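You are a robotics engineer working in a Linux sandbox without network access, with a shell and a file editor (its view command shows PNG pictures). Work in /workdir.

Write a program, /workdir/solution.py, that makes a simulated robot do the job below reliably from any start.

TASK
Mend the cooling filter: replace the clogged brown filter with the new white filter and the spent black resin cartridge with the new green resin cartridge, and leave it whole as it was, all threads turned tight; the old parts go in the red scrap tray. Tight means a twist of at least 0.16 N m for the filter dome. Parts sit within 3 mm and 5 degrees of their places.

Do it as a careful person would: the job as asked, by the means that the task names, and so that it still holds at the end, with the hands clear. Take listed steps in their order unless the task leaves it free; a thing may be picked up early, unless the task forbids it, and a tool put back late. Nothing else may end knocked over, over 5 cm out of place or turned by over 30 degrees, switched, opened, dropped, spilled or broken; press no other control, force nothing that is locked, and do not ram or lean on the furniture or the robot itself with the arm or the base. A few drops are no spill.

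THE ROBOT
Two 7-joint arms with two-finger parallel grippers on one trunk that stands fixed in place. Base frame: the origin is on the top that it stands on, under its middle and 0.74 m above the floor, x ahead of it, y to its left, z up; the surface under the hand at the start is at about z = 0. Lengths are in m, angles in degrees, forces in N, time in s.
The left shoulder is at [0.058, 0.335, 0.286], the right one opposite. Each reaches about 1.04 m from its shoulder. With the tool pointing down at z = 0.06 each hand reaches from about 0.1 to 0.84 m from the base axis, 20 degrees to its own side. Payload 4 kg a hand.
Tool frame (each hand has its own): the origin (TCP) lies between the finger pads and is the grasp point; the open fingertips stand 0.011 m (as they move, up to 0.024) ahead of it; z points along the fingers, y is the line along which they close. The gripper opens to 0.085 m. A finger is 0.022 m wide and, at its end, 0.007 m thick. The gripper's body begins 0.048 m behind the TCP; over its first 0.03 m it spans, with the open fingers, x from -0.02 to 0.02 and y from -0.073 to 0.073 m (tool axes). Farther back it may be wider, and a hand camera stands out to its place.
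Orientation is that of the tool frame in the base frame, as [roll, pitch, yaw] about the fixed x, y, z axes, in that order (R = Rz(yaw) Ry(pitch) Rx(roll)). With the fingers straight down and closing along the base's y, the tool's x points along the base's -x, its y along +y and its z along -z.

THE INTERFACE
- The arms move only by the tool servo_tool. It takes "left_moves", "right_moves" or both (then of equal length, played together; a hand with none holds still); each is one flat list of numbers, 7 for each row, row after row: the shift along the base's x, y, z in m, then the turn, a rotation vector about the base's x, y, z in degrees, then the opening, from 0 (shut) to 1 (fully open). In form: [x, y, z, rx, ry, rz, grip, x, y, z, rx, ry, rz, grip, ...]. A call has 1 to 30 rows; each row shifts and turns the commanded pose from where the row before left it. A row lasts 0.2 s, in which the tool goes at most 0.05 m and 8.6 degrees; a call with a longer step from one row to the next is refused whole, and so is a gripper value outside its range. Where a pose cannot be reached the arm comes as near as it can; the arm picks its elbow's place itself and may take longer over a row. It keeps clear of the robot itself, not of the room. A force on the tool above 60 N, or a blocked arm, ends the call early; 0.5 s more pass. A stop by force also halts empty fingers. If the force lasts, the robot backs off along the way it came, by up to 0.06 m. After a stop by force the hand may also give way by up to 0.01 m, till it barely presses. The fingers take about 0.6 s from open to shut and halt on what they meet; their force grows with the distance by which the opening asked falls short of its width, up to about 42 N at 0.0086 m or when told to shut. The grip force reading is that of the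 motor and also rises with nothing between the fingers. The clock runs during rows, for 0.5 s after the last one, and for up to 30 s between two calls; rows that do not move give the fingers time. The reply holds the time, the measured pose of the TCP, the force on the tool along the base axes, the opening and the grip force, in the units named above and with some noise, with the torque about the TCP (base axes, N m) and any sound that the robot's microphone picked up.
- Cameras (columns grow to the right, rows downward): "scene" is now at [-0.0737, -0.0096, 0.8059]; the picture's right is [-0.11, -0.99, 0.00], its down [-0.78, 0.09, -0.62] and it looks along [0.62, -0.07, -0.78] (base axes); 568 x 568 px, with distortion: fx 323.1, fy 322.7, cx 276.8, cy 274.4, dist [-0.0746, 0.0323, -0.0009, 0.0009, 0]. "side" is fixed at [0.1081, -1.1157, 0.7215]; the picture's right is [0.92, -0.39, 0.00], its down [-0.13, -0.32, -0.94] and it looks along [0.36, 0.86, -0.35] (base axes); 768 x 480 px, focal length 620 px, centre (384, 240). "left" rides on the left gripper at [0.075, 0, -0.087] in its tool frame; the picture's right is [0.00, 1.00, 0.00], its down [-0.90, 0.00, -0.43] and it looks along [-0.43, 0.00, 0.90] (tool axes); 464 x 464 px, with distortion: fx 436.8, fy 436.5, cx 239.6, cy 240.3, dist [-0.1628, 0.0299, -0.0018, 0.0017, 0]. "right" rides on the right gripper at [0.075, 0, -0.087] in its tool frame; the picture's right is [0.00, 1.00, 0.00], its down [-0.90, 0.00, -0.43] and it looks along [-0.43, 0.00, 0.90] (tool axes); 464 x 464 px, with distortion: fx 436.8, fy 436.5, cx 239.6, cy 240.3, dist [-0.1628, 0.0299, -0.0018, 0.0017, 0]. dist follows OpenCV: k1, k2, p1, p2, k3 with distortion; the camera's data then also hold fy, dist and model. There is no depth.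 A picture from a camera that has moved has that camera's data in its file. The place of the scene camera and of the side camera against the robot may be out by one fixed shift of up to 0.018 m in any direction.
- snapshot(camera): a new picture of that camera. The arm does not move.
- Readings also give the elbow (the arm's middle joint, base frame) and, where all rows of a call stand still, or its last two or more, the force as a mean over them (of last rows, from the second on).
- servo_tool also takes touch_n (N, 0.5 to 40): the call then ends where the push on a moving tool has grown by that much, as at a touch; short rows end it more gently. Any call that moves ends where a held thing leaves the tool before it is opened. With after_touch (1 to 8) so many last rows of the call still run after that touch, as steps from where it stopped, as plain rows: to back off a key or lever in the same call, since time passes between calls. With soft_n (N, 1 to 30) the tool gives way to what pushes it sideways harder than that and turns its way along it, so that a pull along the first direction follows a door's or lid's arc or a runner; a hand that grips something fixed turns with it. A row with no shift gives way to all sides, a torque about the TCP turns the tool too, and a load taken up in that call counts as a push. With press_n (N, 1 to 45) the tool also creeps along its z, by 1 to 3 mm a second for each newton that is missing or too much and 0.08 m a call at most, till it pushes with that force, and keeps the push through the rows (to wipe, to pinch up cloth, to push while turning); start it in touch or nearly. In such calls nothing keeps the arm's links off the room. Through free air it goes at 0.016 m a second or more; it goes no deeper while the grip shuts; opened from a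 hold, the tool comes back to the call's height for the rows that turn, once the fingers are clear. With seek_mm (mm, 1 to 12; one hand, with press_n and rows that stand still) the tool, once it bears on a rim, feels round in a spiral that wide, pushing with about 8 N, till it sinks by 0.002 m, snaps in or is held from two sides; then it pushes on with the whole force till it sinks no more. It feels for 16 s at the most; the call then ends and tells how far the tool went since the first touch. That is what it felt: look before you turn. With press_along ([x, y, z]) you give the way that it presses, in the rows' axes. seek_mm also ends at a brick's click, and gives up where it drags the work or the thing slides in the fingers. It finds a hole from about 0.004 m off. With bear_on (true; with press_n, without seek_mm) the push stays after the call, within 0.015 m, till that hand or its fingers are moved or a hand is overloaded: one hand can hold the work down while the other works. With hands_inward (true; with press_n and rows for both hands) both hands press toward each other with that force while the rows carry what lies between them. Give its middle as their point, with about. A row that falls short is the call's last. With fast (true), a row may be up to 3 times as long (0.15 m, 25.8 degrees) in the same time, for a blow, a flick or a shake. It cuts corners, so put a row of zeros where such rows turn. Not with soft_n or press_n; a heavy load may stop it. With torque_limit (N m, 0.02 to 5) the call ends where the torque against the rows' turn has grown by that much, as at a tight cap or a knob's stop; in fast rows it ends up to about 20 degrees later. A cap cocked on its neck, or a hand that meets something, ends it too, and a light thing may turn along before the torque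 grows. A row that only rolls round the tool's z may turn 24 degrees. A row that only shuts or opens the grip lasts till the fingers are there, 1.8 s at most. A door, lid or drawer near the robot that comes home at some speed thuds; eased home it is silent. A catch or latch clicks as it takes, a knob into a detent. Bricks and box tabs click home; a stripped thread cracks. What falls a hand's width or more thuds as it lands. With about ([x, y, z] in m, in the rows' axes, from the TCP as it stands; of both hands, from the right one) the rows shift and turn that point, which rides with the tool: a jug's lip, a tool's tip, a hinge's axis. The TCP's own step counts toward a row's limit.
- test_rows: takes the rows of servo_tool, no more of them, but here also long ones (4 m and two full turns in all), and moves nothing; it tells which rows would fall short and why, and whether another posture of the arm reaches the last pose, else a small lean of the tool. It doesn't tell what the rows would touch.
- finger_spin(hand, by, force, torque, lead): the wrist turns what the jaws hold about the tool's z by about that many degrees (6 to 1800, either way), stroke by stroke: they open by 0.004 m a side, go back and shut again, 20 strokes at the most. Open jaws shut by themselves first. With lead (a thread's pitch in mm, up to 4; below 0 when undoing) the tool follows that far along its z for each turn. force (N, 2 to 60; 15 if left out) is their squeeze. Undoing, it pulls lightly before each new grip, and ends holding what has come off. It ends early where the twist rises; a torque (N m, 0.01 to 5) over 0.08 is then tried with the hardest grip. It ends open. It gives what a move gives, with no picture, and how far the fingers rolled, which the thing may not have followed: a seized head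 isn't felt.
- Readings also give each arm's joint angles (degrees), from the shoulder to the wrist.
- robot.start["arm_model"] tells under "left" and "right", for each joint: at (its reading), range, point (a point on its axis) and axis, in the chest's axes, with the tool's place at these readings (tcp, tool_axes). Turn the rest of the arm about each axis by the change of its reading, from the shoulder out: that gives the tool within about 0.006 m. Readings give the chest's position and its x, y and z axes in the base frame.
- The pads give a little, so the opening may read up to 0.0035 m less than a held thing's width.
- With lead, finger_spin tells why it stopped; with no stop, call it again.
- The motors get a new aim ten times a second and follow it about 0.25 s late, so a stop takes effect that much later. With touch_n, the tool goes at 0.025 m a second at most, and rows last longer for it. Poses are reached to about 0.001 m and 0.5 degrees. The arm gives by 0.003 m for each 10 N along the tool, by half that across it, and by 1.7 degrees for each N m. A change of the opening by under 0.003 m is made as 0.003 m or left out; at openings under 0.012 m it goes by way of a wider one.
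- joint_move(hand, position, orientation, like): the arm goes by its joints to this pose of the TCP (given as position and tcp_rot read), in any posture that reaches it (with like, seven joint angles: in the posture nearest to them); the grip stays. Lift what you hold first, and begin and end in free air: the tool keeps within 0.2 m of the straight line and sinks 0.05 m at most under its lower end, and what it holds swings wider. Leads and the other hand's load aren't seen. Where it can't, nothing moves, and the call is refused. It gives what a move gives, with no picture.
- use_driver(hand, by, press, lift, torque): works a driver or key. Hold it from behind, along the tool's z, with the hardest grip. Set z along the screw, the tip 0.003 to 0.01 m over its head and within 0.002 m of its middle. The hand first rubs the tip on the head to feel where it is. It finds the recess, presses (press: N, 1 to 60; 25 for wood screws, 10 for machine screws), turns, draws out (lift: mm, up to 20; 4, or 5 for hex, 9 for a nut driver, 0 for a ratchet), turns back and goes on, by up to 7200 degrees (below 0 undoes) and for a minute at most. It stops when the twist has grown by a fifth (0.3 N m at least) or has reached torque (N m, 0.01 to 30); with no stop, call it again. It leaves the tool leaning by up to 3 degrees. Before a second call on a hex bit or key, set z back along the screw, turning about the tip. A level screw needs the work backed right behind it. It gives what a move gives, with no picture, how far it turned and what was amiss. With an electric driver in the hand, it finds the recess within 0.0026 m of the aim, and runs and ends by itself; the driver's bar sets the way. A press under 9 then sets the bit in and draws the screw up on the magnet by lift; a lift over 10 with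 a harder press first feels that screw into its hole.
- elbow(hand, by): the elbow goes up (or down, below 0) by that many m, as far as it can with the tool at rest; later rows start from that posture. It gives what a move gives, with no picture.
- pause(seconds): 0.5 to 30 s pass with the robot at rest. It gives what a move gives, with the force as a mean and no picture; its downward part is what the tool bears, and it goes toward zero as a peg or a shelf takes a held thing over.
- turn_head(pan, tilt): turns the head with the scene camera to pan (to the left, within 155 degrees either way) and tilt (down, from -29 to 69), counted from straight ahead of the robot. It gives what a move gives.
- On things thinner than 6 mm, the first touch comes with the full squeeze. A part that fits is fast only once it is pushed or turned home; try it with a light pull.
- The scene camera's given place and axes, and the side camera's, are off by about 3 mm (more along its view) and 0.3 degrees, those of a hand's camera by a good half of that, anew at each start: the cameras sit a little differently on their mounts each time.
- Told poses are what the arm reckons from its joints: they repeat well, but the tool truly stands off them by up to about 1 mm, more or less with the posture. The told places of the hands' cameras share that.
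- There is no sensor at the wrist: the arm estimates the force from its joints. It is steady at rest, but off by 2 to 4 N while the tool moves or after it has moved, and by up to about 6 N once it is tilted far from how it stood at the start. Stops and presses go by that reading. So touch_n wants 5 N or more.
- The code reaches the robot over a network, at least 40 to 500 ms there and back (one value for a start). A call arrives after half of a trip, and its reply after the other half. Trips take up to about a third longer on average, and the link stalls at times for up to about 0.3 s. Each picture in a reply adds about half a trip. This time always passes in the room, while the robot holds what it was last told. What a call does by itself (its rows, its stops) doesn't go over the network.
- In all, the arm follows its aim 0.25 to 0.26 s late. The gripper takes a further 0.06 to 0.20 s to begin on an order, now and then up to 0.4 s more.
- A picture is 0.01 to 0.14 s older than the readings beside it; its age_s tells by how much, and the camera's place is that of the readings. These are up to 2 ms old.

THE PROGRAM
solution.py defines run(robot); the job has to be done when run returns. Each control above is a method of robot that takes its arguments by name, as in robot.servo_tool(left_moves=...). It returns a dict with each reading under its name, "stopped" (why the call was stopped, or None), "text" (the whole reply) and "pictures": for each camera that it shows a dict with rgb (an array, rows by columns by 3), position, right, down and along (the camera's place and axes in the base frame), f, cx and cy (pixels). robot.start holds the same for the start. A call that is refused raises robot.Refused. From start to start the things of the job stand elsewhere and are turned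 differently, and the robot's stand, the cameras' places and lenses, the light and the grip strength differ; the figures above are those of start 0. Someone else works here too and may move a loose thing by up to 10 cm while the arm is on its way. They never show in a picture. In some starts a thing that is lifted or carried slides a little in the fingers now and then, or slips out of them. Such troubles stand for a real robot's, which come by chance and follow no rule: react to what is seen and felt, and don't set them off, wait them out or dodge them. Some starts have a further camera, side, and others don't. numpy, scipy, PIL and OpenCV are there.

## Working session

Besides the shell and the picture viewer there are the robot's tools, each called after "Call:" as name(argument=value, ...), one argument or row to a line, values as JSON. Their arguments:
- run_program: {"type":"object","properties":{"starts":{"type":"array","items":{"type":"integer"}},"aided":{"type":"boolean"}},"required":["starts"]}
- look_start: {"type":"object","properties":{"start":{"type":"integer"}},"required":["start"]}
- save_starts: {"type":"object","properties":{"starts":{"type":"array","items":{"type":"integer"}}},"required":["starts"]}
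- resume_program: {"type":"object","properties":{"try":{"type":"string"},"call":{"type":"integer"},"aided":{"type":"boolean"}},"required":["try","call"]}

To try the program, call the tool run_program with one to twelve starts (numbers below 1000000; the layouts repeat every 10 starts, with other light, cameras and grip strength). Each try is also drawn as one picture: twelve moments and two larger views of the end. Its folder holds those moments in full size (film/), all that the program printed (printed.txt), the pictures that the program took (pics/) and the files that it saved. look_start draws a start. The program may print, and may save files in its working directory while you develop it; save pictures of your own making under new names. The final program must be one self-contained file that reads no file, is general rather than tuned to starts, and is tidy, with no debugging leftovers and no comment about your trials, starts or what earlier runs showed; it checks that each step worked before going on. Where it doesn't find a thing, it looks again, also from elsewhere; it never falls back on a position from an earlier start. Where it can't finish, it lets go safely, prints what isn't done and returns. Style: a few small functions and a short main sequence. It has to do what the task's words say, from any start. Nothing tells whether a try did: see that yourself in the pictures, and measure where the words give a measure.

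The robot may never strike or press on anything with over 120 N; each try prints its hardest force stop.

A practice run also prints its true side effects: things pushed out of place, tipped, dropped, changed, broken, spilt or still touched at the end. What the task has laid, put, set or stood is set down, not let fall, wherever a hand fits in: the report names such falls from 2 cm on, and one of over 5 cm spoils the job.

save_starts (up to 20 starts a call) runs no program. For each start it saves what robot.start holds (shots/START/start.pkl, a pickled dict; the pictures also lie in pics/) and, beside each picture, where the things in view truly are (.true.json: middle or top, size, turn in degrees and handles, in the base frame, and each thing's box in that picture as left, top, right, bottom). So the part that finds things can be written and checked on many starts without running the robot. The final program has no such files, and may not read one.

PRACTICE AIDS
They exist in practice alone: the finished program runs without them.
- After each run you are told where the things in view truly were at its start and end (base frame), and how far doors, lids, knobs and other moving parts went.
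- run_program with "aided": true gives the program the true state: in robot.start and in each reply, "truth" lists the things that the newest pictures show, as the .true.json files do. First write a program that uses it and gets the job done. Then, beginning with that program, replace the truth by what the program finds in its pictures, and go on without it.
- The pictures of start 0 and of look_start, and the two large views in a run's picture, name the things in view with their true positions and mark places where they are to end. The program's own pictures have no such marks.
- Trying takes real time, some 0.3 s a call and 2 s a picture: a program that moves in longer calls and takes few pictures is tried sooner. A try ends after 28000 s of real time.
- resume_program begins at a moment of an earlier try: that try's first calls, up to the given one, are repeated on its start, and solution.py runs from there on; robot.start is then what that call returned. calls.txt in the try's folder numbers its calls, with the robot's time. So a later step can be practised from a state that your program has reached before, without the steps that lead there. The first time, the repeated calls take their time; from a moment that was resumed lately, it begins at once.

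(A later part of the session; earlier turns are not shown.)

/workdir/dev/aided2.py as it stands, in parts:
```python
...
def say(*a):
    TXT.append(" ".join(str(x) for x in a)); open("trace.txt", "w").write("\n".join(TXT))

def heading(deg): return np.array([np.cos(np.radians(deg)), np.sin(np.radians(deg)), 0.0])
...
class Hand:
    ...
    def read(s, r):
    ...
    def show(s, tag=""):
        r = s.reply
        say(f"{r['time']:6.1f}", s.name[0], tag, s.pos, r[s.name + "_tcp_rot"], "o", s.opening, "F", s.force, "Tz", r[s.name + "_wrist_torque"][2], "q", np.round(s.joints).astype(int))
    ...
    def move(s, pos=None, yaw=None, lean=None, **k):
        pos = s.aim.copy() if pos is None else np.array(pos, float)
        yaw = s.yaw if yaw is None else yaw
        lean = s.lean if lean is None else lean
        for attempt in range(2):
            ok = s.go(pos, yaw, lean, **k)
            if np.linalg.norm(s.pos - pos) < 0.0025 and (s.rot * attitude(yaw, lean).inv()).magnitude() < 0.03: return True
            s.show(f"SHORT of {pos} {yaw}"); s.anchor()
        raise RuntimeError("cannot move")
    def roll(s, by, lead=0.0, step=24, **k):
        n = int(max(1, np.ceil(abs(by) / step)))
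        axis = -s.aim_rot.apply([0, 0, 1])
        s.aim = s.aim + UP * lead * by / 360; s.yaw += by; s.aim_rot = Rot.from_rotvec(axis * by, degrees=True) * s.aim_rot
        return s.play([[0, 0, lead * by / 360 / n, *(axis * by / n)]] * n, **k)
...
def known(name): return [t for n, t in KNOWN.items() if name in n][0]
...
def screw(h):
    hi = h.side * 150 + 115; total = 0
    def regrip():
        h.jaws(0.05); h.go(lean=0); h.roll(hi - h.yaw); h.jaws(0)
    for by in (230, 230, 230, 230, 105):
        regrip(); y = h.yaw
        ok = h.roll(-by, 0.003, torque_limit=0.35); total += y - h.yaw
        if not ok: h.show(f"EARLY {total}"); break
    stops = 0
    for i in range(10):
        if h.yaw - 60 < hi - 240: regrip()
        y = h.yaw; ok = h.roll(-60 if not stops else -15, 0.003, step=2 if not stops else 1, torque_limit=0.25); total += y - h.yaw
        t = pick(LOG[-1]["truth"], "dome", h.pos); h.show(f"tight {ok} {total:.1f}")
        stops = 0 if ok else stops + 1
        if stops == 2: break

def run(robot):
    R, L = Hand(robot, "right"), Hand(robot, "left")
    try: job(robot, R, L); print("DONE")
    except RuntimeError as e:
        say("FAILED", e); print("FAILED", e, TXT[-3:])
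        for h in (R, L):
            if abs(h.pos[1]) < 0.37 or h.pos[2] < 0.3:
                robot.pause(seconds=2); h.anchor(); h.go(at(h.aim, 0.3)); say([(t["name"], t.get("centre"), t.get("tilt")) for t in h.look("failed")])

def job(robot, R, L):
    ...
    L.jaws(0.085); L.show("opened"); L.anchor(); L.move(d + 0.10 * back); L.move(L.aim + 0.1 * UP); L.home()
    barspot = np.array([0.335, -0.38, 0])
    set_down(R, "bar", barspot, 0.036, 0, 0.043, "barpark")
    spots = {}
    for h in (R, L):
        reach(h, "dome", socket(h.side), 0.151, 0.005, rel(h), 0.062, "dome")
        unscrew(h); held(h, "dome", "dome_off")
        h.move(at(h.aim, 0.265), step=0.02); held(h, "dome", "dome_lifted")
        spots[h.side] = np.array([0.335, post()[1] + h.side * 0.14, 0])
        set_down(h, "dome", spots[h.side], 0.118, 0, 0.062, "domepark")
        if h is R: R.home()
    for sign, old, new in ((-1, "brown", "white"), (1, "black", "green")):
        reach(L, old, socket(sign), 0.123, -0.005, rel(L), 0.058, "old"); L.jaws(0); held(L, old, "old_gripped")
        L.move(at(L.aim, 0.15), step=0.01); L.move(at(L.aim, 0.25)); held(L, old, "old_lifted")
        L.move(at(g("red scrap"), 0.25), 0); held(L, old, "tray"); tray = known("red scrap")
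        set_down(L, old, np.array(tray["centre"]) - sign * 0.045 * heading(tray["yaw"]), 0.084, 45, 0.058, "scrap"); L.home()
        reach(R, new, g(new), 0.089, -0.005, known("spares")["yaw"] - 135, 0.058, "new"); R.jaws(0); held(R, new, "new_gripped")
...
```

```bash
cd /workdir && for s in 2 4 5; do echo == $s; grep "held\|tight\|pull\|press\|tug\|seated\|down\|stands\|in:" runs/016_start$s/trace.txt | sed -e 's/centre.*//' -e 's/ q \[.*//' | cut -c1-130 | grep -v "_over\|_low \|_near\|_beside"; done | head -150
```

```text
== 2
   held bar bar_gripped t=79.0 offset [-0.0005  0.0006  0.0184] tilt 0 dyaw 90 open 0.024 
  81.2 l press [ 0.5094 -0.0077  0.0875] [179.6, -70.2, -109.7] o 0.0493 F [-8.6  4.1 20. ] Tz 0.58
  83.0 r pull [ 0.4733 -0.0623  0.1664] [-180.0, -0.2, 146.1] o 0.024 F [  0.8  -2.9 -10.2] Tz 0.03
  84.9 r pull [ 0.4735 -0.0618  0.1762] [179.9, 0.0, 146.1] o 0.024 F [-1.5 -4.9 -1.9] Tz -0.14
   held bar bar_pulled t=84.9 offset [-0.0005  0.0001  0.0182] tilt 0 dyaw 90 open 0.024 
   held bar bar_lifted t=87.3 offset [-0.0003  0.0007  0.0173] tilt 0 dyaw 90 open 0.024 
   held bar barpark_carried t=104.2 offset [-0.0017 -0.0001  0.0184] tilt 0 dyaw 90 open 0.024 
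 111.3 r down bar [ 0.3343 -0.3786  0.0352] [180.0, 0.0, 180.0] o 0.024 F [ 0.9 -1.5  0.9] Tz -0.09
   stands ([0.336, -0.379, 0.017], 0)
   held dome dome_off t=181.2 offset [0.0002 0.0003 0.0618] tilt 1 dyaw 164 open 0.0395 
   held dome dome_lifted t=183.5 offset [0.0001 0.0007 0.0614] tilt 0 dyaw 164 open 0.0395 
   held dome domepark_carried t=185.9 offset [0.     0.0003 0.0613] tilt 0 dyaw 164 open 0.0395 
 192.7 r down dome [ 0.3358 -0.2024  0.1183] [-179.7, 0.0, 180.0] o 0.0395 F [0.9 0.4 0.2] Tz 0.07
   stands ([0.336, -0.203, 0.057], 0)
   held dome dome_off t=268.5 offset [ 0.0003 -0.      0.0606] tilt 0 dyaw -139 open 0.04 
   held dome dome_lifted t=270.8 offset [ 0.0003 -0.      0.0614] tilt 0 dyaw -139 open 0.04 
   held dome domepark_carried t=280.2 offset [-0.0004 -0.0004  0.0609] tilt 0 dyaw -139 open 0.04 
 287.0 l down dome [0.3352 0.0771 0.117 ] [-179.9, 0.2, 180.0] o 0.04 F [-1.7  0.5 -0.5] Tz 0.06
   stands ([0.335, 0.077, 0.057], 0)
   held brown old_gripped t=303.9 offset [ 0.0004 -0.0004  0.0374] tilt 0 dyaw 45 open 0.0372 
   held brown old_lifted t=307.4 offset [-0.0004 -0.0005  0.0382] tilt 0 dyaw 45 open 0.0372 
   held brown tray t=310.6 offset [0.0002 0.0004 0.0379] tilt 0 dyaw 45 open 0.0372 
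   held brown scrap_carried t=313.1 offset [ 0.0008 -0.0001  0.0368] tilt 0 dyaw 45 open 0.0372 
 320.1 l down brown [0.4866 0.2618 0.0842] [180.0, -0.1, -135.3] o 0.0372 F [0.5 1.2 0. ] Tz 0.11
   stands ([0.486, 0.261, 0.047], 0)
   held white new_gripped t=343.8 offset [0.0005 0.0005 0.037 ] tilt 0 dyaw 135 open 0.0372 
   held white new_lifted t=347.2 offset [0.0005 0.0004 0.0371] tilt 0 dyaw 135 open 0.0372 
 362.8 r seated white [ 0.4409 -0.1125  0.1177] [179.9, -0.1, 101.2] o 0.0372 F [-0.5  0.3  1.1] Tz 0.01
   held white new_seated t=362.8 offset [0.0004 0.0001 0.0367] tilt 0 dyaw 135 open 0.0372 
   in: [0.441, -0.112, 0.081] [ 0.4408 -0.1123  0.    ]
   held black old_gripped t=388.0 offset [ 0.0004 -0.0005  0.0375] tilt 0 dyaw 45 open 0.0372 
   held black old_lifted t=392.3 offset [ 0.0004 -0.0002  0.0382] tilt 0 dyaw 45 open 0.0372 
   held black tray t=395.1 offset [ 0.0004 -0.0002  0.038 ] tilt 0 dyaw 46 open 0.0372 
   held black scrap_carried t=398.3 offset [ 0.0008 -0.0008  0.0377] tilt 0 dyaw 45 open 0.0372 
 405.3 l down black [0.5207 0.1774 0.0846] [179.8, -0.1, -135.0] o 0.0372 F [-0.9  0.9  0.3] Tz 0.01
   stands ([0.52, 0.176, 0.047], 0)
   held green new_gripped t=425.5 offset [0.0004 0.001  0.0373] tilt 0 dyaw 135 open 0.0372 
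   held green new_lifted t=428.7 offset [0.     0.0007 0.0375] tilt 0 dyaw 135 open 0.0372 
 442.3 r seated green [ 0.508  -0.0133  0.118 ] [-179.7, 0.0, 101.2] o 0.0372 F [-0.7 -0.8  1.4] Tz 0.11
   held green new_seated t=442.3 offset [0.0013 0.0004 0.037 ] tilt 0 dyaw 136 open 0.0372 
   in: [0.508, -0.012, 0.081] [ 0.5079 -0.0128  0.    ]
   held dome parked_gripped t=463.2 offset [0.0003 0.0002 0.0613] tilt 0 dyaw 164 open 0.0395 
   held dome domeon_lifted t=466.4 offset [0.0007 0.0001 0.0619] tilt 0 dyaw 164 open 0.0395 
 483.0 r seated dome [ 0.4405 -0.1138  0.1655] [179.7, 0.0, 100.9] o 0.0395 F [-0.8 -0.8  2. ] Tz -0.06
   held dome domeon_seated t=483.0 offset [0.0017 0.0005 0.0615] tilt 0 dyaw 165 open 0.0395 
 546.7 r tight False 1081.4 [ 0.4395 -0.1129  0.1559] [-179.7, 0.0, -16.4] o 0.0393 F [ 0.3 -0.3  0.3] Tz -0.25
 548.1 r tight False 1081.7 [ 0.4395 -0.1129  0.1559] [-179.7, 0.0, -16.7] o 0.0393 F [0.9 0.1 0.2] Tz -0.22
   held dome parked_gripped t=575.9 offset [-0.     -0.      0.0601] tilt 0 dyaw -139 open 0.0395 
   held dome domeon_lifted t=579.0 offset [ 0.0003 -0.0003  0.0598] tilt 0 dyaw -139 open 0.0395 
 595.0 l seated dome [ 0.5078 -0.0124  0.1646] [-180.0, -0.1, -168.9] o 0.0395 F [0.4 1.3 0.9] Tz -0.05
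   held dome domeon_seated t=595.0 offset [-0.0002 -0.0006  0.0606] tilt 0 dyaw -139 open 0.0395 
 659.2 l tight False 1066.6 [ 0.5081 -0.013   0.155 ] [179.9, 0.0, -61.6] o 0.0395 F [-0.2  1.7  0.5] Tz -0.1
 661.8 l tight False 1072.0 [ 0.5081 -0.013   0.155 ] [179.9, 0.0, -67.0] o 0.0393 F [0.1 0.8 0.1] Tz -0.27
   held bar barback_gripped t=683.3 offset [-0.0002 -0.0005  0.0178] tilt 0 dyaw 90 open 0.024 
   held bar barback_lifted t=686.8 offset [ 0.0001 -0.0004  0.0176] tilt 0 dyaw 90 open 0.024 
   held bar barback_touch t=700.1 offset [0.0009 0.0006 0.017 ] tilt 0 dyaw 90 open 0.024 
 702.5 r press 15 [ 0.4745 -0.0629  0.1668] [180.0, 0.5, 145.7] o 0.024 F [-2.  -3.7 14.8] Tz 0.05
 704.6 r press 25 [ 0.4745 -0.0629  0.1667] [179.9, 0.7, 145.7] o 0.024 F [-4.1 -5.8 24. ] Tz 0.03
 706.6 r press 30 [ 0.4746 -0.0633  0.1648] [-180.0, 0.9, 145.7] o 0.024 F [-6.1 -9.3 29.5] Tz 0.17
   held bar barback_pressed t=709.4 offset [ 0.0009 -0.0001  0.0168] tilt 0 dyaw 90 open 0.024 
 712.1 r tug [ 0.4748 -0.0635  0.1648] [-179.9, -0.2, 145.7] o 0.024 F [  3.5  -0.7 -11.9] Tz 0.15
== 4
   held bar bar_gripped t=69.3 offset [-0.0001 -0.      0.0174] tilt 0 dyaw 90 open 0.0241 
  71.1 l press [0.4443 0.0954 0.0869] [179.9, -70.3, -87.9] o 0.0507 F [ 2.   2.1 20.2] Tz -0.28
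  72.7 r pull [0.4469 0.029  0.1654] [180.0, -0.1, -177.8] o 0.0241 F [ 2.1  0.9 -9.8] Tz -0.13
  74.3 r pull [0.4469 0.029  0.1654] [180.0, -0.1, -177.8] o 0.0241 F [  3.5   2.7 -16.9] Tz -0.14
  75.9 r pull [0.4469 0.029  0.1655] [180.0, -0.3, -177.8] o 0.0241 F [  5.    4.8 -23.9] Tz -0.15
  77.5 r pull [0.4467 0.0286 0.1813] [-179.9, -0.1, -177.8] o 0.0241 F [ 1.7 -0.7 -3. ] Tz -0.01
   held bar bar_pulled t=77.5 offset [-0.0003 -0.0006  0.0173] tilt 1 dyaw 91 open 0.0241 
   held bar bar_lifted t=79.4 offset [0.0001 0.0003 0.0171] tilt 1 dyaw 91 open 0.0241 
   held bar barpark_carried t=93.1 offset [-0.0004  0.0004  0.0168] tilt 1 dyaw 91 open 0.0241 
  99.7 r down bar [ 0.3358 -0.3792  0.0344] [-179.9, 0.0, -179.7] o 0.0241 F [ 0.7 -1.6 -2.7] Tz -0.07
   stands ([0.336, -0.379, 0.017], 0)
   held dome dome_off t=162.7 offset [0.0007 0.0002 0.0608] tilt 0 dyaw -165 open 0.0396 
   held dome dome_lifted t=164.5 offset [-0.0004 -0.      0.0612] tilt 0 dyaw -165 open 0.0396 
   held dome domepark_carried t=166.3 offset [ 0.0001 -0.0003  0.0618] tilt 0 dyaw -165 open 0.0396 
 171.9 r down dome [ 0.3351 -0.1116  0.1177] [179.8, 0.0, 179.7] o 0.0396 F [ 1.5 -1.4  0.6] Tz -0.04
   stands ([0.335, -0.112, 0.057], 0)
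   held dome dome_off t=239.4 offset [-0.0002  0.0002  0.0612] tilt 0 dyaw -99 open 0.0396 
   held dome dome_lifted t=241.2 offset [-0.0007 -0.0002  0.0612] tilt 0 dyaw -99 open 0.0396 
   held dome domepark_carried t=249.8 offset [-0.0006  0.0001  0.0604] tilt 0 dyaw -99 open 0.0396 
 255.3 l down dome [0.3333 0.1676 0.1175] [180.0, -0.1, -179.8] o 0.0396 F [-0.2 -0.9  0.3] Tz 0.12
   stands ([0.334, 0.167, 0.057], 0)
   held brown old_gripped t=269.4 offset [0.0008 0.0006 0.0375] tilt 0 dyaw 45 open 0.0374 
   held brown old_lifted t=272.4 offset [ 0.0004 -0.0002  0.0379] tilt 0 dyaw 45 open 0.0374 
   held brown tray t=275.4 offset [ 0.0008 -0.0008  0.0378] tilt 0 dyaw 50 open 0.0366 
   held brown scrap_carried t=277.4 offset [ 0.0004 -0.0006  0.0378] tilt 0 dyaw 50 open 0.0366 
 283.2 l down brown [0.4304 0.3626 0.0844] [-179.9, 0.0, -135.2] o 0.0366 F [-0.2 -0.7  0. ] Tz 0.08
   stands ([0.43, 0.362, 0.047], 0)
   held white new_gripped t=302.8 offset [-0.0003  0.0002  0.0375] tilt 0 dyaw 135 open 0.0374 
   held white new_lifted t=305.4 offset [-0.0001  0.0002  0.0374] tilt 0 dyaw 135 open 0.0374 
 317.9 r seated white [ 0.4504 -0.0309  0.1184] [-179.9, 0.0, 138.3] o 0.0374 F [ 1.6 -2.2 -2.3] Tz -0.01
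   held white new_seated t=317.9 offset [-0.0005  0.0004  0.0374] tilt 0 dyaw 135 open 0.0374 
   in: [0.451, -0.031, 0.081] [ 0.4502 -0.0313  0.    ]
   held black old_gripped t=338.8 offset [-0.0002 -0.0003  0.0373] tilt 0 dyaw 45 open 0.0374 
   held black old_lifted t=341.7 offset [-0.0001 -0.0003  0.0384] tilt 0 dyaw 45 open 0.0374 
   held black tray t=344.0 offset [-0.0007 -0.0006  0.0382] tilt 0 dyaw 40 open 0.0366 
   held black scrap_carried t=346.0 offset [ 0.0001 -0.0005  0.0378] tilt 0 dyaw 40 open 0.0366 
 351.8 l down black [0.4422 0.2736 0.0848] [179.9, 0.1, -135.1] o 0.0366 F [-0.9 -1.7  1.1] Tz 0.11
   stands ([0.442, 0.274, 0.047], 0)
   held green new_gripped t=371.9 offset [ 0.0002 -0.0003  0.0385] tilt 0 dyaw 135 open 0.0374 
   held green new_lifted t=375.2 offset [-0.0002 -0.0004  0.0391] tilt 0 dyaw 135 open 0.0374 
 388.8 r seated green [0.4438 0.0886 0.1193] [179.8, -0.2, 137.8] o 0.0374 F [-0.2 -1.  -1. ] Tz 0.01
   held green new_seated t=388.8 offset [-0.      0.0003  0.0383] tilt 0 dyaw 135 open 0.0374 
   in: [0.444, 0.089, 0.081] [0.4439 0.0885 0.    ]
   held dome parked_gripped t=404.9 offset [0.0006 0.0003 0.0613] tilt 0 dyaw -165 open 0.0396 
   held dome domeon_lifted t=407.4 offset [0.001  0.001  0.0609] tilt 0 dyaw -165 open 0.0396 
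 420.7 r seated dome [ 0.4505 -0.0319  0.1657] [-179.9, 0.1, 138.0] o 0.0396 F [ 1.7 -1.6  0.8] Tz 0.04
   held dome domeon_seated t=420.7 offset [0.0011 0.0004 0.0617] tilt 0 dyaw -166 open 0.0396 
 479.1 r tight False 1064.5 [ 0.4499 -0.0313  0.1568] [-179.9, -0.3, 0.5] o 0.0396 F [ 0.4 -3.2 -1.4] Tz -0.04
 481.4 r tight False 1067.6 [ 0.4498 -0.0313  0.1568] [-179.9, -0.3, -2.6] o 0.0396 F [ 1.3 -2.4 -2.7] Tz 0.19
   held dome parked_gripped t=504.6 offset [-0.0005 -0.      0.0599] tilt 0 dyaw -99 open 0.0396 
   held dome domeon_lifted t=507.0 offset [-0.0001 -0.0003  0.0609] tilt 0 dyaw -99 open 0.0396 
 520.4 l seated dome [0.4438 0.0887 0.1645] [179.6, 0.0, -132.0] o 0.0396 F [ 1.4 -1.4  1. ] Tz 0.11
   held dome domeon_seated t=520.4 offset [ 0.0004 -0.001   0.0605] tilt 0 dyaw -99 open 0.0396 
 582.2 l tight False 1063.8 [0.444  0.0886 0.1553] [-179.3, -0.1, -58.8] o 0.04 F [ 0.6 -1.1 -0.1] Tz 0.01
 584.6 l tight False 1067.2 [0.4439 0.0887 0.1552] [-179.3, -0.1, -62.2] o 0.04 F [ 1.7 -0.7  0.5] Tz -0.02
   held bar barback_gripped t=601.0 offset [ 0.0003 -0.0004  0.0189] tilt 0 dyaw 91 open 0.0241 
   held bar barback_lifted t=603.8 offset [0.0001 0.0003 0.0192] tilt 0 dyaw 91 open 0.0241 
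   held bar barback_touch t=614.8 offset [ 0.0001 -0.0003  0.0181] tilt 0 dyaw 91 open 0.0241 
 616.8 r press 15 [0.4475 0.0289 0.168 ] [179.8, 0.2, -177.4] o 0.0241 F [-1.5 -2.7 13.4] Tz -0.04
 618.6 r press 25 [0.4474 0.029  0.1679] [179.9, 0.3, -177.4] o 0.0241 F [-3.2 -5.4 23.9] Tz -0.07
 620.4 r press 30 [0.4477 0.0289 0.1659] [179.9, 0.4, -177.4] o 0.0241 F [-4.2 -6.  28.8] Tz 0.08
 622.2 r press 35 [0.4475 0.0287 0.1652] [180.0, 0.3, -177.4] o 0.0241 F [-5.1 -7.5 33.8] Tz -0.04
   held bar barback_pressed t=624.8 offset [0.0006 0.0003 0.0172] tilt 0 dyaw 91 open 0.0241 
 627.0 r tug [0.4475 0.0286 0.1652] [180.0, 0.1, -177.4] o 0.0241 F [ 3.6  4.2 -9.5] Tz -0.04
== 5
   held bar bar_gripped t=64.3 offset [-0.0002 -0.0002  0.0177] tilt 0 dyaw 90 open 0.024 
  66.0 l press [0.498  0.0691 0.0864] [179.5, -70.1, -108.8] o 0.0509 F [-4.2  5.  21.1] Tz -0.48
  67.6 r pull [0.478  0.0102 0.1657] [179.8, -0.2, 161.0] o 0.024 F [ 1.2  1.1 -6.6] Tz -0.05
  69.1 r pull [0.478  0.0101 0.1657] [179.8, -0.2, 161.0] o 0.024 F [  2.3   2.3 -11.8] Tz -0.06
  70.7 r pull [0.478  0.0101 0.1657] [179.9, -0.3, 161.0] o 0.024 F [  4.8   3.2 -18.5] Tz -0.03
  72.3 r pull [0.4783 0.0092 0.1808] [179.9, -0.1, 161.0] o 0.024 F [ 0.2 -0.1 -3.1] Tz -0.11
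   held bar bar_pulled t=72.3 offset [ 0.0002 -0.0003  0.0178] tilt 0 dyaw 90 open 0.024 
   held bar bar_lifted t=73.3 offset [ 0.0003 -0.0002  0.0168] tilt 0 dyaw 90 open 0.024 
   held bar barpark_carried t=86.9 offset [ 0.0014 -0.0007  0.0173] tilt 0 dyaw 90 open 0.024 
  92.5 r down bar [ 0.3353 -0.3788  0.0342] [179.9, 0.0, 179.8] o 0.024 F [ 0.2 -1.3 -2.5] Tz -0.04
   stands ([0.334, -0.379, 0.017], 0)
   held dome dome_off t=157.9 offset [-0.0001 -0.0004  0.0609] tilt 1 dyaw 178 open 0.04 
   held dome dome_lifted t=159.7 offset [-0.0001 -0.0008  0.0621] tilt 1 dyaw 178 open 0.04 
   held dome domepark_carried t=161.6 offset [0.     0.     0.0614] tilt 0 dyaw 178 open 0.04 
 166.8 r down dome [ 0.3346 -0.1295  0.118 ] [-179.7, 0.0, -179.8] o 0.04 F [ 0.8 -2.4 -1.1] Tz -0.03
   stands ([0.334, -0.13, 0.057], 0)
   held dome dome_off t=233.0 offset [-0.     -0.0002  0.0602] tilt 0 dyaw -121 open 0.0397 
   held dome dome_lifted t=234.6 offset [ 0.0002 -0.0001  0.0601] tilt 0 dyaw -121 open 0.0397 
   held dome domepark_carried t=243.1 offset [-0.     -0.0006  0.0604] tilt 0 dyaw -121 open 0.0397 
 248.3 l down dome [0.335  0.1483 0.1168] [-180.0, 0.3, 179.9] o 0.0397 F [-0.1 -0.7  1.6] Tz -0.22
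   stands ([0.336, 0.148, 0.057], 0)
   held brown old_gripped t=262.2 offset [-0.0005 -0.0009  0.0373] tilt 0 dyaw 45 open 0.0371 
```

```bash
cd /workdir && python3 - <<'E'
s=open('dev/aided2.py').read()
a=s.index("    stops = 0\n"); b=s.index("def run(robot):")
s=s[:a]+'''    for i in range(10):
        if h.yaw - 90 < hi - 250: regrip()
        y = h.yaw; ok = h.roll(-60, 0.003, step=2, torque_limit=0.25); total += y - h.yaw; h.show(f"tightA {ok} {total:.1f}")
        if ok: continue
        y = h.yaw; ok = h.roll(-27, 0.003, step=0.9, torque_limit=0.35); total += y - h.yaw; h.show(f"tightB {ok} {total:.1f}")
        if not ok: break

def clearance(p, extra):
    c = [np.linalg.norm((p - e)[:2]) - r for e, r in extra]
    for n in ("filter block", "red scrap", "spares"):
        t = known(n); d = p - t["centre"]
        c.append(np.hypot(max(0, abs(d @ heading(t["yaw"])) - t["size"][0] / 2), max(0, abs(d @ heading(t["yaw"] + 90)) - t["size"][1] / 2)))
    return min(c)

'''+s[b:]
s=s.replace('''spots[h.side] = np.array([0.335, post()[1] + h.side * 0.14, 0])''','''want = post()[1] + h.side * 0.14
        extra = [(barspot, 0.09)] + [(p, 0.06) for p in spots.values()]
        spots[h.side] = max((np.array([0.335, y, 0]) for y in h.side * np.arange(-0.1, 0.52, 0.01)), key=lambda p: min(clearance(p, extra), 0.06) - 0.02 * abs(p[1] - want))
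        say("spot", spots[h.side], clearance(spots[h.side], extra))''')
s=s.replace("< 0.0025 and","< 0.0035 and")
open('dev/aided2.py','w').write(s)
E
cp dev/aided2.py solution.py
```

```text
(no output)
```

Call:
run_program(
  starts=[6,7,8,9,10,11,13,26,37,148,259,1000],
  aided=true,
)

```text
start 6: the program ran to its end; ended at 747 s after 425 calls; force stops 0; side effects: none; picture: runs/017_start6/film.png
truly, at the start (base frame, m): cooling filter block middle [0.491, -0.026, 0.074], turned 96.0 degrees; new white filter middle [0.53, -0.328, 0.047], turned 109.0 degrees; new green resin cartridge middle [0.507, -0.26, 0.047], turned 109.0 degrees; filter dome middle [0.49, -0.087, 0.095], turned 96.0 degrees; filter dome middle [0.477, 0.033, 0.095], turned 96.0 degrees; yellow locking bar middle [0.484, -0.027, 0.148], turned 96.0 degrees; clogged brown filter middle [0.49, -0.087, 0.081], turned 96.0 degrees; spent black resin cartridge middle [0.477, 0.033, 0.081], turned 96.0 degrees; red scrap tray top [0.542, 0.227, 0.004], turned 102.0 degrees; spares tray middle [0.518, -0.294, 0.007], turned 109.0 degrees; red scrap tray middle [0.542, 0.227, 0.018], turned 102.0 degrees; cooling filter leaflet middle [0.177, -0.003, 0.133], turned 88.0 degrees
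truly, at the end (base frame, m): cooling filter block middle [0.491, -0.026, 0.074], turned 96.0 degrees; new white filter middle [0.491, -0.086, 0.081], turned 96.0 degrees; new green resin cartridge middle [0.478, 0.033, 0.081], turned 96.0 degrees; filter dome middle [0.49, -0.087, 0.099], turned -92.0 degrees; filter dome middle [0.477, 0.032, 0.095], turned -46.0 degrees; yellow locking bar middle [0.483, -0.027, 0.151], turned 96.0 degrees; clogged brown filter middle [0.532, 0.271, 0.047], turned 90.0 degrees; spent black resin cartridge middle [0.552, 0.183, 0.047], turned 90.0 degrees; red scrap tray top [0.542, 0.227, 0.004], turned 102.0 degrees; spares tray middle [0.518, -0.294, 0.007], turned 109.0 degrees; red scrap tray middle [0.542, 0.227, 0.018], turned 102.0 degrees
DONE

start 7: the program ran to its end; ended at 722 s after 416 calls; force stops 0; side effects: none; picture: runs/017_start7/film.png
truly, at the start (base frame, m): cooling filter block middle [0.474, 0.065, 0.074], turned 108.0 degrees; new white filter middle [0.496, -0.241, 0.047], turned 102.0 degrees; new green resin cartridge middle [0.481, -0.171, 0.047], turned 102.0 degrees; filter dome middle [0.485, 0.006, 0.095], turned 108.0 degrees; filter dome middle [0.448, 0.12, 0.095], turned 108.0 degrees; yellow locking bar middle [0.466, 0.063, 0.148], turned 108.0 degrees; clogged brown filter middle [0.485, 0.006, 0.081], turned 108.0 degrees; spent black resin cartridge middle [0.448, 0.12, 0.081], turned 108.0 degrees; red scrap tray top [0.498, 0.327, 0.004], turned 104.0 degrees; red scrap tray middle [0.498, 0.327, 0.018], turned 104.0 degrees; cooling filter leaflet middle [0.176, 0.022, 0.133], turned 95.0 degrees; spares tray middle [0.488, -0.206, 0.007], turned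 102.0 degrees
truly, at the end (base frame, m): cooling filter block middle [0.472, 0.065, 0.074], turned 108.0 degrees; new white filter middle [0.482, 0.005, 0.081], turned 108.0 degrees; new green resin cartridge middle [0.446, 0.119, 0.081], turned 107.0 degrees; filter dome middle [0.483, 0.006, 0.095], turned -162.0 degrees; filter dome middle [0.446, 0.12, 0.095], turned -13.0 degrees; yellow locking bar middle [0.465, 0.063, 0.148], turned 108.0 degrees; clogged brown filter middle [0.488, 0.37, 0.047], turned 91.0 degrees; spent black resin cartridge middle [0.508, 0.283, 0.047], turned 91.0 degrees; red scrap tray top [0.498, 0.327, 0.004], turned 104.0 degrees; red scrap tray middle [0.498, 0.327, 0.018], turned 104.0 degrees; spares tray middle [0.488, -0.206, 0.007], turned 102.0 degrees
DONE

start 8: the program ran to its end; ended at 403 s after 262 calls; force stops 0; side effects: none; picture: runs/017_start8/film.png
truly, at the start (base frame, m): cooling filter block middle [0.453, -0.095, 0.074], turned 99.0 degrees; new white filter middle [0.539, -0.374, 0.047], turned 95.0 degrees; new green resin cartridge middle [0.532, -0.303, 0.047], turned 95.0 degrees; filter dome middle [0.455, -0.155, 0.095], turned 99.0 degrees; filter dome middle [0.436, -0.037, 0.095], turned 99.0 degrees; yellow locking bar middle [0.445, -0.096, 0.148], turned 99.0 degrees; clogged brown filter middle [0.455, -0.155, 0.081], turned 99.0 degrees; spent black resin cartridge middle [0.436, -0.037, 0.081], turned 99.0 degrees; red scrap tray top [0.536, 0.214, 0.004], turned 91.0 degrees; spares tray middle [0.536, -0.338, 0.007], turned 95.0 degrees; red scrap tray middle [0.536, 0.214, 0.018], turned 91.0 degrees; cooling filter leaflet middle [0.174, -0.021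, 0.133], turned 92.0 degrees
truly, at the end (base frame, m): cooling filter block middle [0.452, -0.096, 0.074], turned 98.0 degrees; new white filter middle [0.453, -0.156, 0.081], turned 98.0 degrees; new green resin cartridge middle [0.531, -0.303, 0.047], turned 96.0 degrees; filter dome middle [0.334, -0.231, 0.057], turned -154.0 degrees; filter dome middle [0.335, 0.048, 0.057], turned -98.0 degrees; yellow locking bar middle [0.334, -0.378, 0.017], turned 86.0 degrees; clogged brown filter middle [0.536, 0.259, 0.047], turned 96.0 degrees; spent black resin cartridge middle [0.536, 0.169, 0.047], turned 91.0 degrees; red scrap tray top [0.536, 0.214, 0.004], turned 91.0 degrees; spares tray middle [0.536, -0.338, 0.007], turned 95.0 degrees; red scrap tray middle [0.536, 0.214, 0.018], turned 91.0 degrees
FAILED lost green ["   ! right 396.3 ['stopped in row 2 (right hand): the held thing left the tool; the commanded pose is now the measured one']", '   held green new_lifted t=398.5 offset [-0.0003 -0.0006  0.2019] tilt 0 dyaw 136 open 0.0 centre [0.531, -0.303, 0.047]', 'FAILED lost green']

start 9: the program ran to its end; ended at 733 s after 402 calls; force stops 0; side effects: none; picture: runs/017_start9/film.png
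truly, at the start (base frame, m): cooling filter block middle [0.493, -0.09, 0.074], turned 56.0 degrees; new white filter middle [0.488, -0.365, 0.047], turned 80.0 degrees; new green resin cartridge middle [0.501, -0.294, 0.047], turned 80.0 degrees; filter dome middle [0.453, -0.135, 0.095], turned 56.0 degrees; filter dome middle [0.519, -0.035, 0.095], turned 56.0 degrees; yellow locking bar middle [0.486, -0.085, 0.148], turned 56.0 degrees; clogged brown filter middle [0.453, -0.135, 0.081], turned 56.0 degrees; spent black resin cartridge middle [0.519, -0.035, 0.081], turned 56.0 degrees; red scrap tray top [0.441, 0.199, 0.004], turned 64.0 degrees; red scrap tray middle [0.441, 0.199, 0.018], turned 64.0 degrees; spares tray middle [0.494, -0.329, 0.007], turned 80.0 degrees; cooling filter leaflet middle [0.178, -0.043, 0.133], turned 94.0 degrees
truly, at the end (base frame, m): cooling filter block middle [0.492, -0.09, 0.074], turned 56.0 degrees; new white filter middle [0.453, -0.135, 0.081], turned 49.0 degrees; new green resin cartridge middle [0.52, -0.035, 0.081], turned 56.0 degrees; filter dome middle [0.453, -0.135, 0.095], turned 88.0 degrees; filter dome middle [0.519, -0.036, 0.095], turned -133.0 degrees; yellow locking bar middle [0.335, -0.382, 0.017], turned 91.0 degrees; clogged brown filter middle [0.462, 0.239, 0.047], turned 95.0 degrees; spent black resin cartridge middle [0.421, 0.159, 0.047], turned 91.0 degrees; red scrap tray top [0.441, 0.199, 0.004], turned 64.0 degrees; spares tray middle [0.494, -0.329, 0.007], turned 80.0 degrees; red scrap tray middle [0.441, 0.199, 0.018], turned 64.0 degrees; cooling filter leaflet middle [0.178, -0.043, 0.133], turned 94.0 degrees
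FAILED lost bar ["   ! right 725.9 ['stopped in row 2 (right hand): the held thing left the tool; the commanded pose is now the measured one']", '   held bar barback_lifted t=727.7 offset [ 0.0003 -0.0009  0.2228] tilt 0 dyaw 91 open 0.0 centre [0.335, -0.382, 0.017]', 'FAILED lost bar']

start 10: the program ran to its end; ended at 731 s after 422 calls; force stops 0; side effects: none; picture: runs/017_start10/film.png
truly, at the start (base frame, m): cooling filter block middle [0.486, -0.047, 0.074], turned 112.0 degrees; new white filter middle [0.466, -0.336, 0.047], turned 68.0 degrees; new green resin cartridge middle [0.493, -0.269, 0.047], turned 68.0 degrees; filter dome middle [0.501, -0.105, 0.095], turned 112.0 degrees; filter dome middle [0.455, 0.006, 0.095], turned 112.0 degrees; yellow locking bar middle [0.478, -0.05, 0.148], turned 112.0 degrees; clogged brown filter middle [0.501, -0.105, 0.081], turned 112.0 degrees; spent black resin cartridge middle [0.455, 0.006, 0.081], turned 112.0 degrees; red scrap tray top [0.516, 0.221, 0.004], turned 91.0 degrees; red scrap tray middle [0.516, 0.221, 0.018], turned 91.0 degrees; spares tray middle [0.48, -0.302, 0.007], turned 68.0 degrees; cooling filter leaflet middle [0.17, -0.056, 0.133], turned 87.0 degrees
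truly, at the end (base frame, m): cooling filter block middle [0.485, -0.047, 0.074], turned 112.0 degrees; new white filter middle [0.499, -0.105, 0.081], turned 111.0 degrees; new green resin cartridge middle [0.455, 0.005, 0.081], turned 112.0 degrees; filter dome middle [0.5, -0.106, 0.095], turned -171.0 degrees; filter dome middle [0.456, 0.006, 0.095], turned -13.0 degrees; yellow locking bar middle [0.477, -0.05, 0.168], turned 120.0 degrees; clogged brown filter middle [0.516, 0.266, 0.047], turned 90.0 degrees; spent black resin cartridge middle [0.516, 0.177, 0.047], turned 90.0 degrees; red scrap tray top [0.516, 0.22, 0.004], turned 91.0 degrees; spares tray middle [0.48, -0.302, 0.007], turned 68.0 degrees; red scrap tray middle [0.516, 0.22, 0.018], turned 91.0 degrees
DONE

start 11: the program ran to its end; ended at 692 s after 415 calls; force stops 0; side effects: none; picture: runs/017_start11/film.png
truly, at the start (base frame, m): cooling filter block middle [0.508, 0.051, 0.074], turned 65.0 degrees; new white filter middle [0.491, -0.268, 0.047], turned 110.0 degrees; new green resin cartridge middle [0.467, -0.2, 0.047], turned 110.0 degrees; filter dome middle [0.475, 0.0, 0.095], turned 65.0 degrees; filter dome middle [0.527, 0.108, 0.095], turned 65.0 degrees; yellow locking bar middle [0.501, 0.054, 0.148], turned 65.0 degrees; clogged brown filter middle [0.475, 0.0, 0.081], turned 65.0 degrees; spent black resin cartridge middle [0.527, 0.108, 0.081], turned 65.0 degrees; red scrap tray top [0.488, 0.308, 0.004], turned 80.0 degrees; spares tray middle [0.479, -0.234, 0.007], turned 110.0 degrees; red scrap tray middle [0.488, 0.308, 0.018], turned 80.0 degrees; cooling filter leaflet middle [0.178, -0.02, 0.133], turned 90.0 degrees
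truly, at the end (base frame, m): cooling filter block middle [0.507, 0.051, 0.074], turned 64.0 degrees; new white filter middle [0.474, 0.0, 0.081], turned 64.0 degrees; new green resin cartridge middle [0.526, 0.109, 0.081], turned 64.0 degrees; filter dome middle [0.473, 0.0, 0.095], turned 106.0 degrees; filter dome middle [0.526, 0.108, 0.095], turned -111.0 degrees; yellow locking bar middle [0.5, 0.054, 0.148], turned 63.0 degrees; clogged brown filter middle [0.496, 0.352, 0.047], turned 90.0 degrees; spent black resin cartridge middle [0.481, 0.264, 0.047], turned 91.0 degrees; red scrap tray top [0.488, 0.308, 0.004], turned 80.0 degrees; red scrap tray middle [0.488, 0.308, 0.018], turned 80.0 degrees; spares tray middle [0.479, -0.234, 0.007], turned 110.0 degrees
DONE

start 13: the program ran to its end; ended at 674 s after 417 calls; force stops 0; side effects: none; picture: runs/017_start13/film.png
truly, at the start (base frame, m): cooling filter block middle [0.472, 0.068, 0.074], turned 97.0 degrees; new white filter middle [0.527, -0.225, 0.047], turned 103.0 degrees; new green resin cartridge middle [0.511, -0.155, 0.047], turned 103.0 degrees; filter dome middle [0.472, 0.007, 0.095], turned 97.0 degrees; filter dome middle [0.457, 0.126, 0.095], turned 97.0 degrees; yellow locking bar middle [0.465, 0.067, 0.148], turned 97.0 degrees; clogged brown filter middle [0.472, 0.007, 0.081], turned 97.0 degrees; spent black resin cartridge middle [0.457, 0.126, 0.081], turned 97.0 degrees; red scrap tray top [0.446, 0.311, 0.004], turned 87.0 degrees; red scrap tray middle [0.446, 0.311, 0.018], turned 87.0 degrees; spares tray middle [0.519, -0.19, 0.007], turned 103.0 degrees; cooling filter leaflet middle [0.171, 0.054, 0.133], turned 89.0 degrees
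truly, at the end (base frame, m): cooling filter block middle [0.473, 0.068, 0.074], turned 97.0 degrees; new white filter middle [0.472, 0.008, 0.081], turned 96.0 degrees; new green resin cartridge middle [0.458, 0.127, 0.081], turned 97.0 degrees; filter dome middle [0.472, 0.008, 0.095], turned 164.0 degrees; filter dome middle [0.458, 0.127, 0.095], turned -45.0 degrees; yellow locking bar middle [0.465, 0.067, 0.148], turned 98.0 degrees; clogged brown filter middle [0.448, 0.355, 0.047], turned 90.0 degrees; spent black resin cartridge middle [0.444, 0.266, 0.047], turned 91.0 degrees; red scrap tray top [0.446, 0.311, 0.004], turned 87.0 degrees; red scrap tray middle [0.446, 0.311, 0.018], turned 87.0 degrees; spares tray middle [0.519, -0.19, 0.007], turned 103.0 degrees
DONE

start 26: the program ran to its end; ended at 620 s after 418 calls; force stops 0; side effects: none; picture: runs/017_start26/film.png
truly, at the start (base frame, m): cooling filter block middle [0.491, -0.026, 0.074], turned 96.0 degrees; new white filter middle [0.53, -0.328, 0.047], turned 109.0 degrees; new green resin cartridge middle [0.507, -0.26, 0.047], turned 109.0 degrees; filter dome middle [0.49, -0.087, 0.095], turned 96.0 degrees; filter dome middle [0.477, 0.033, 0.095], turned 96.0 degrees; yellow locking bar middle [0.484, -0.027, 0.148], turned 96.0 degrees; clogged brown filter middle [0.49, -0.087, 0.081], turned 96.0 degrees; spent black resin cartridge middle [0.477, 0.033, 0.081], turned 96.0 degrees; red scrap tray top [0.542, 0.227, 0.004], turned 102.0 degrees; spares tray middle [0.518, -0.294, 0.007], turned 109.0 degrees; cooling filter leaflet middle [0.177, -0.003, 0.133], turned 88.0 degrees; red scrap tray middle [0.542, 0.227, 0.018], turned 102.0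 degrees
truly, at the end (base frame, m): cooling filter block middle [0.491, -0.026, 0.074], turned 96.0 degrees; new white filter middle [0.49, -0.086, 0.081], turned 96.0 degrees; new green resin cartridge middle [0.477, 0.033, 0.081], turned 92.0 degrees; filter dome middle [0.49, -0.087, 0.095], turned 157.0 degrees; filter dome middle [0.477, 0.033, 0.095], turned -49.0 degrees; yellow locking bar middle [0.484, -0.026, 0.168], turned 101.0 degrees; clogged brown filter middle [0.532, 0.27, 0.047], turned 90.0 degrees; spent black resin cartridge middle [0.552, 0.183, 0.047], turned 90.0 degrees; red scrap tray top [0.542, 0.227, 0.004], turned 102.0 degrees; spares tray middle [0.518, -0.294, 0.007], turned 109.0 degrees; red scrap tray middle [0.542, 0.227, 0.018], turned 102.0 degrees
DONE

start 37: the program ran to its end; ended at 786 s after 416 calls; force stops 0; side effects: none; picture: runs/017_start37/film.png
truly, at the start (base frame, m): cooling filter block middle [0.474, 0.065, 0.074], turned 108.0 degrees; new white filter middle [0.496, -0.241, 0.047], turned 102.0 degrees; new green resin cartridge middle [0.481, -0.171, 0.047], turned 102.0 degrees; filter dome middle [0.485, 0.006, 0.095], turned 108.0 degrees; filter dome middle [0.448, 0.12, 0.095], turned 108.0 degrees; yellow locking bar middle [0.466, 0.063, 0.148], turned 108.0 degrees; clogged brown filter middle [0.485, 0.006, 0.081], turned 108.0 degrees; spent black resin cartridge middle [0.448, 0.12, 0.081], turned 108.0 degrees; red scrap tray top [0.498, 0.327, 0.004], turned 104.0 degrees; red scrap tray middle [0.498, 0.327, 0.018], turned 104.0 degrees; cooling filter leaflet middle [0.176, 0.022, 0.133], turned 95.0 degrees; spares tray middle [0.488, -0.206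, 0.007], turned 102.0 degrees
truly, at the end (base frame, m): cooling filter block middle [0.474, 0.066, 0.074], turned 108.0 degrees; new white filter middle [0.485, 0.007, 0.081], turned 108.0 degrees; new green resin cartridge middle [0.449, 0.121, 0.081], turned 108.0 degrees; filter dome middle [0.485, 0.006, 0.095], turned -166.0 degrees; filter dome middle [0.448, 0.121, 0.095], turned -24.0 degrees; yellow locking bar middle [0.466, 0.064, 0.148], turned 108.0 degrees; clogged brown filter middle [0.487, 0.372, 0.047], turned 90.0 degrees; spent black resin cartridge middle [0.509, 0.282, 0.047], turned 90.0 degrees; red scrap tray top [0.498, 0.327, 0.004], turned 104.0 degrees; red scrap tray middle [0.498, 0.327, 0.018], turned 104.0 degrees; spares tray middle [0.488, -0.206, 0.007], turned 102.0 degrees
DONE

start 148: the program ran to its end; ended at 604 s after 412 calls; force stops 0; side effects: none; picture: runs/017_start148/film.png
truly, at the start (base frame, m): cooling filter block middle [0.453, -0.095, 0.074], turned 99.0 degrees; new white filter middle [0.539, -0.374, 0.047], turned 95.0 degrees; new green resin cartridge middle [0.532, -0.303, 0.047], turned 95.0 degrees; filter dome middle [0.455, -0.155, 0.095], turned 99.0 degrees; filter dome middle [0.436, -0.037, 0.095], turned 99.0 degrees; yellow locking bar middle [0.445, -0.096, 0.148], turned 99.0 degrees; clogged brown filter middle [0.455, -0.155, 0.081], turned 99.0 degrees; spent black resin cartridge middle [0.436, -0.037, 0.081], turned 99.0 degrees; red scrap tray top [0.536, 0.214, 0.004], turned 91.0 degrees; spares tray middle [0.536, -0.338, 0.007], turned 95.0 degrees; red scrap tray middle [0.536, 0.214, 0.018], turned 91.0 degrees; cooling filter leaflet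 middle [0.174, -0.021, 0.133], turned 92.0 degrees
truly, at the end (base frame, m): cooling filter block middle [0.454, -0.095, 0.074], turned 98.0 degrees; new white filter middle [0.454, -0.156, 0.081], turned 99.0 degrees; new green resin cartridge middle [0.436, -0.037, 0.081], turned 98.0 degrees; filter dome middle [0.454, -0.156, 0.095], turned 167.0 degrees; filter dome middle [0.437, -0.037, 0.095], turned -40.0 degrees; yellow locking bar middle [0.446, -0.096, 0.148], turned 98.0 degrees; clogged brown filter middle [0.535, 0.259, 0.047], turned 90.0 degrees; spent black resin cartridge middle [0.537, 0.17, 0.047], turned 90.0 degrees; red scrap tray top [0.536, 0.214, 0.004], turned 91.0 degrees; spares tray middle [0.536, -0.338, 0.007], turned 95.0 degrees; red scrap tray middle [0.536, 0.214, 0.018], turned 91.0 degrees
DONE

start 259: the program ran to its end; ended at 664 s after 411 calls; force stops 0; side effects: none; picture: runs/017_start259/film.png
truly, at the start (base frame, m): cooling filter block middle [0.493, -0.09, 0.074], turned 56.0 degrees; new white filter middle [0.488, -0.365, 0.047], turned 80.0 degrees; new green resin cartridge middle [0.501, -0.294, 0.047], turned 80.0 degrees; filter dome middle [0.453, -0.135, 0.095], turned 56.0 degrees; filter dome middle [0.519, -0.035, 0.095], turned 56.0 degrees; yellow locking bar middle [0.486, -0.085, 0.148], turned 56.0 degrees; clogged brown filter middle [0.453, -0.135, 0.081], turned 56.0 degrees; spent black resin cartridge middle [0.519, -0.035, 0.081], turned 56.0 degrees; red scrap tray top [0.441, 0.199, 0.004], turned 64.0 degrees; spares tray middle [0.494, -0.329, 0.007], turned 80.0 degrees; red scrap tray middle [0.441, 0.199, 0.018], turned 64.0 degrees; cooling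 filter leaflet middle [0.178, -0.043, 0.133], turned 94.0 degrees
truly, at the end (base frame, m): cooling filter block middle [0.493, -0.09, 0.074], turned 57.0 degrees; new white filter middle [0.454, -0.135, 0.081], turned 57.0 degrees; new green resin cartridge middle [0.519, -0.035, 0.081], turned 57.0 degrees; filter dome middle [0.453, -0.135, 0.095], turned 84.0 degrees; filter dome middle [0.519, -0.035, 0.095], turned -116.0 degrees; yellow locking bar middle [0.486, -0.085, 0.148], turned 57.0 degrees; clogged brown filter middle [0.461, 0.24, 0.047], turned 89.0 degrees; spent black resin cartridge middle [0.422, 0.159, 0.047], turned 89.0 degrees; red scrap tray top [0.441, 0.199, 0.004], turned 64.0 degrees; spares tray middle [0.494, -0.329, 0.007], turned 80.0 degrees; red scrap tray middle [0.441, 0.199, 0.018], turned 64.0 degrees
DONE

start 1000: the program ran to its end; ended at 652 s after 411 calls; force stops 0; side effects: none; picture: runs/017_start1000/film.png
truly, at the start (base frame, m): cooling filter block middle [0.486, -0.047, 0.074], turned 112.0 degrees; new white filter middle [0.466, -0.336, 0.047], turned 68.0 degrees; new green resin cartridge middle [0.493, -0.269, 0.047], turned 68.0 degrees; filter dome middle [0.501, -0.105, 0.095], turned 112.0 degrees; filter dome middle [0.455, 0.006, 0.095], turned 112.0 degrees; yellow locking bar middle [0.478, -0.05, 0.148], turned 112.0 degrees; clogged brown filter middle [0.501, -0.105, 0.081], turned 112.0 degrees; spent black resin cartridge middle [0.455, 0.006, 0.081], turned 112.0 degrees; red scrap tray top [0.516, 0.221, 0.004], turned 91.0 degrees; spares tray middle [0.48, -0.302, 0.007], turned 68.0 degrees; red scrap tray middle [0.516, 0.221, 0.018], turned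 91.0 degrees; cooling filter leaflet middle [0.17, -0.056, 0.133], turned 87.0 degrees
truly, at the end (base frame, m): cooling filter block middle [0.486, -0.047, 0.074], turned 113.0 degrees; new white filter middle [0.503, -0.105, 0.081], turned 113.0 degrees; new green resin cartridge middle [0.455, 0.006, 0.081], turned 113.0 degrees; filter dome middle [0.502, -0.105, 0.095], turned -166.0 degrees; filter dome middle [0.455, 0.005, 0.095], turned -13.0 degrees; yellow locking bar middle [0.479, -0.05, 0.148], turned 114.0 degrees; clogged brown filter middle [0.515, 0.264, 0.047], turned 90.0 degrees; spent black resin cartridge middle [0.517, 0.177, 0.047], turned 90.0 degrees; red scrap tray top [0.516, 0.22, 0.004], turned 91.0 degrees; spares tray middle [0.48, -0.302, 0.007], turned 68.0 degrees; red scrap tray middle [0.516, 0.22, 0.018], turned 91.0 degrees
DONE
```

```bash
cd /workdir; grep -H "CHANGED\|MOVED\|FAILED\|SHORT\|BUMP\|false\|STILL\|EARLY\|BAD\|heard\|left the" runs/017*/trace.txt | grep -v "heard: pop\|heard: snap\| 0.26  \]" | sed 's/runs.017_//; s/.trace.txt//' | cut -c1-200
```

```text
start13: 410.1 r false touch at 0.1282 [0.4574 0.1263 0.1184] [179.8, 0.2, 142.0] o 0.0372 F [-2.  -2.4  3.3] Tz 0.14 q [ 25  64 -64  64  55  80  62]
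start148: 584.8 r false touch at 0.1798 [ 0.4461 -0.0961  0.1679] [-179.7, -0.1, -171.8] o 0.0241 F [-2.8  0.6 -0.9] Tz 0.34 q [ -5  42 -60  96  40  66 122]
start6: 458.2 r EARLY 30.703141693138292 [ 0.4895 -0.0859  0.1652] [179.4, -0.3, 114.3] o 0.0399 F [ 1.7 -0.7  2.4] Tz -0.08 q [  0  43 -52  89  36  66  55]
start7:  39.2 l SHORT of [0.42 0.38 0.32] 0 [0.4193 0.3813 0.316 ] [-179.8, 0.2, -179.9] o 0.0851 F [0.7 0.3 0.3] Tz -0.08 q [-54  15 -57  95  12  77 175]
start7: 697.5 r false touch at 0.1693 [0.4655 0.0623 0.1671] [179.9, 0.1, -162.1] o 0.0239 F [0.6 1.7 0.6] Tz 0.04 q [ 18  53 -56  71  43  77 125]
start8:   ! right 396.3 ['stopped in row 2 (right hand): the held thing left the tool; the commanded pose is now the measured one']
start8:FAILED lost green
start9:   ! right 725.9 ['stopped in row 2 (right hand): the held thing left the tool; the commanded pose is now the measured one']
start9:FAILED lost bar
```

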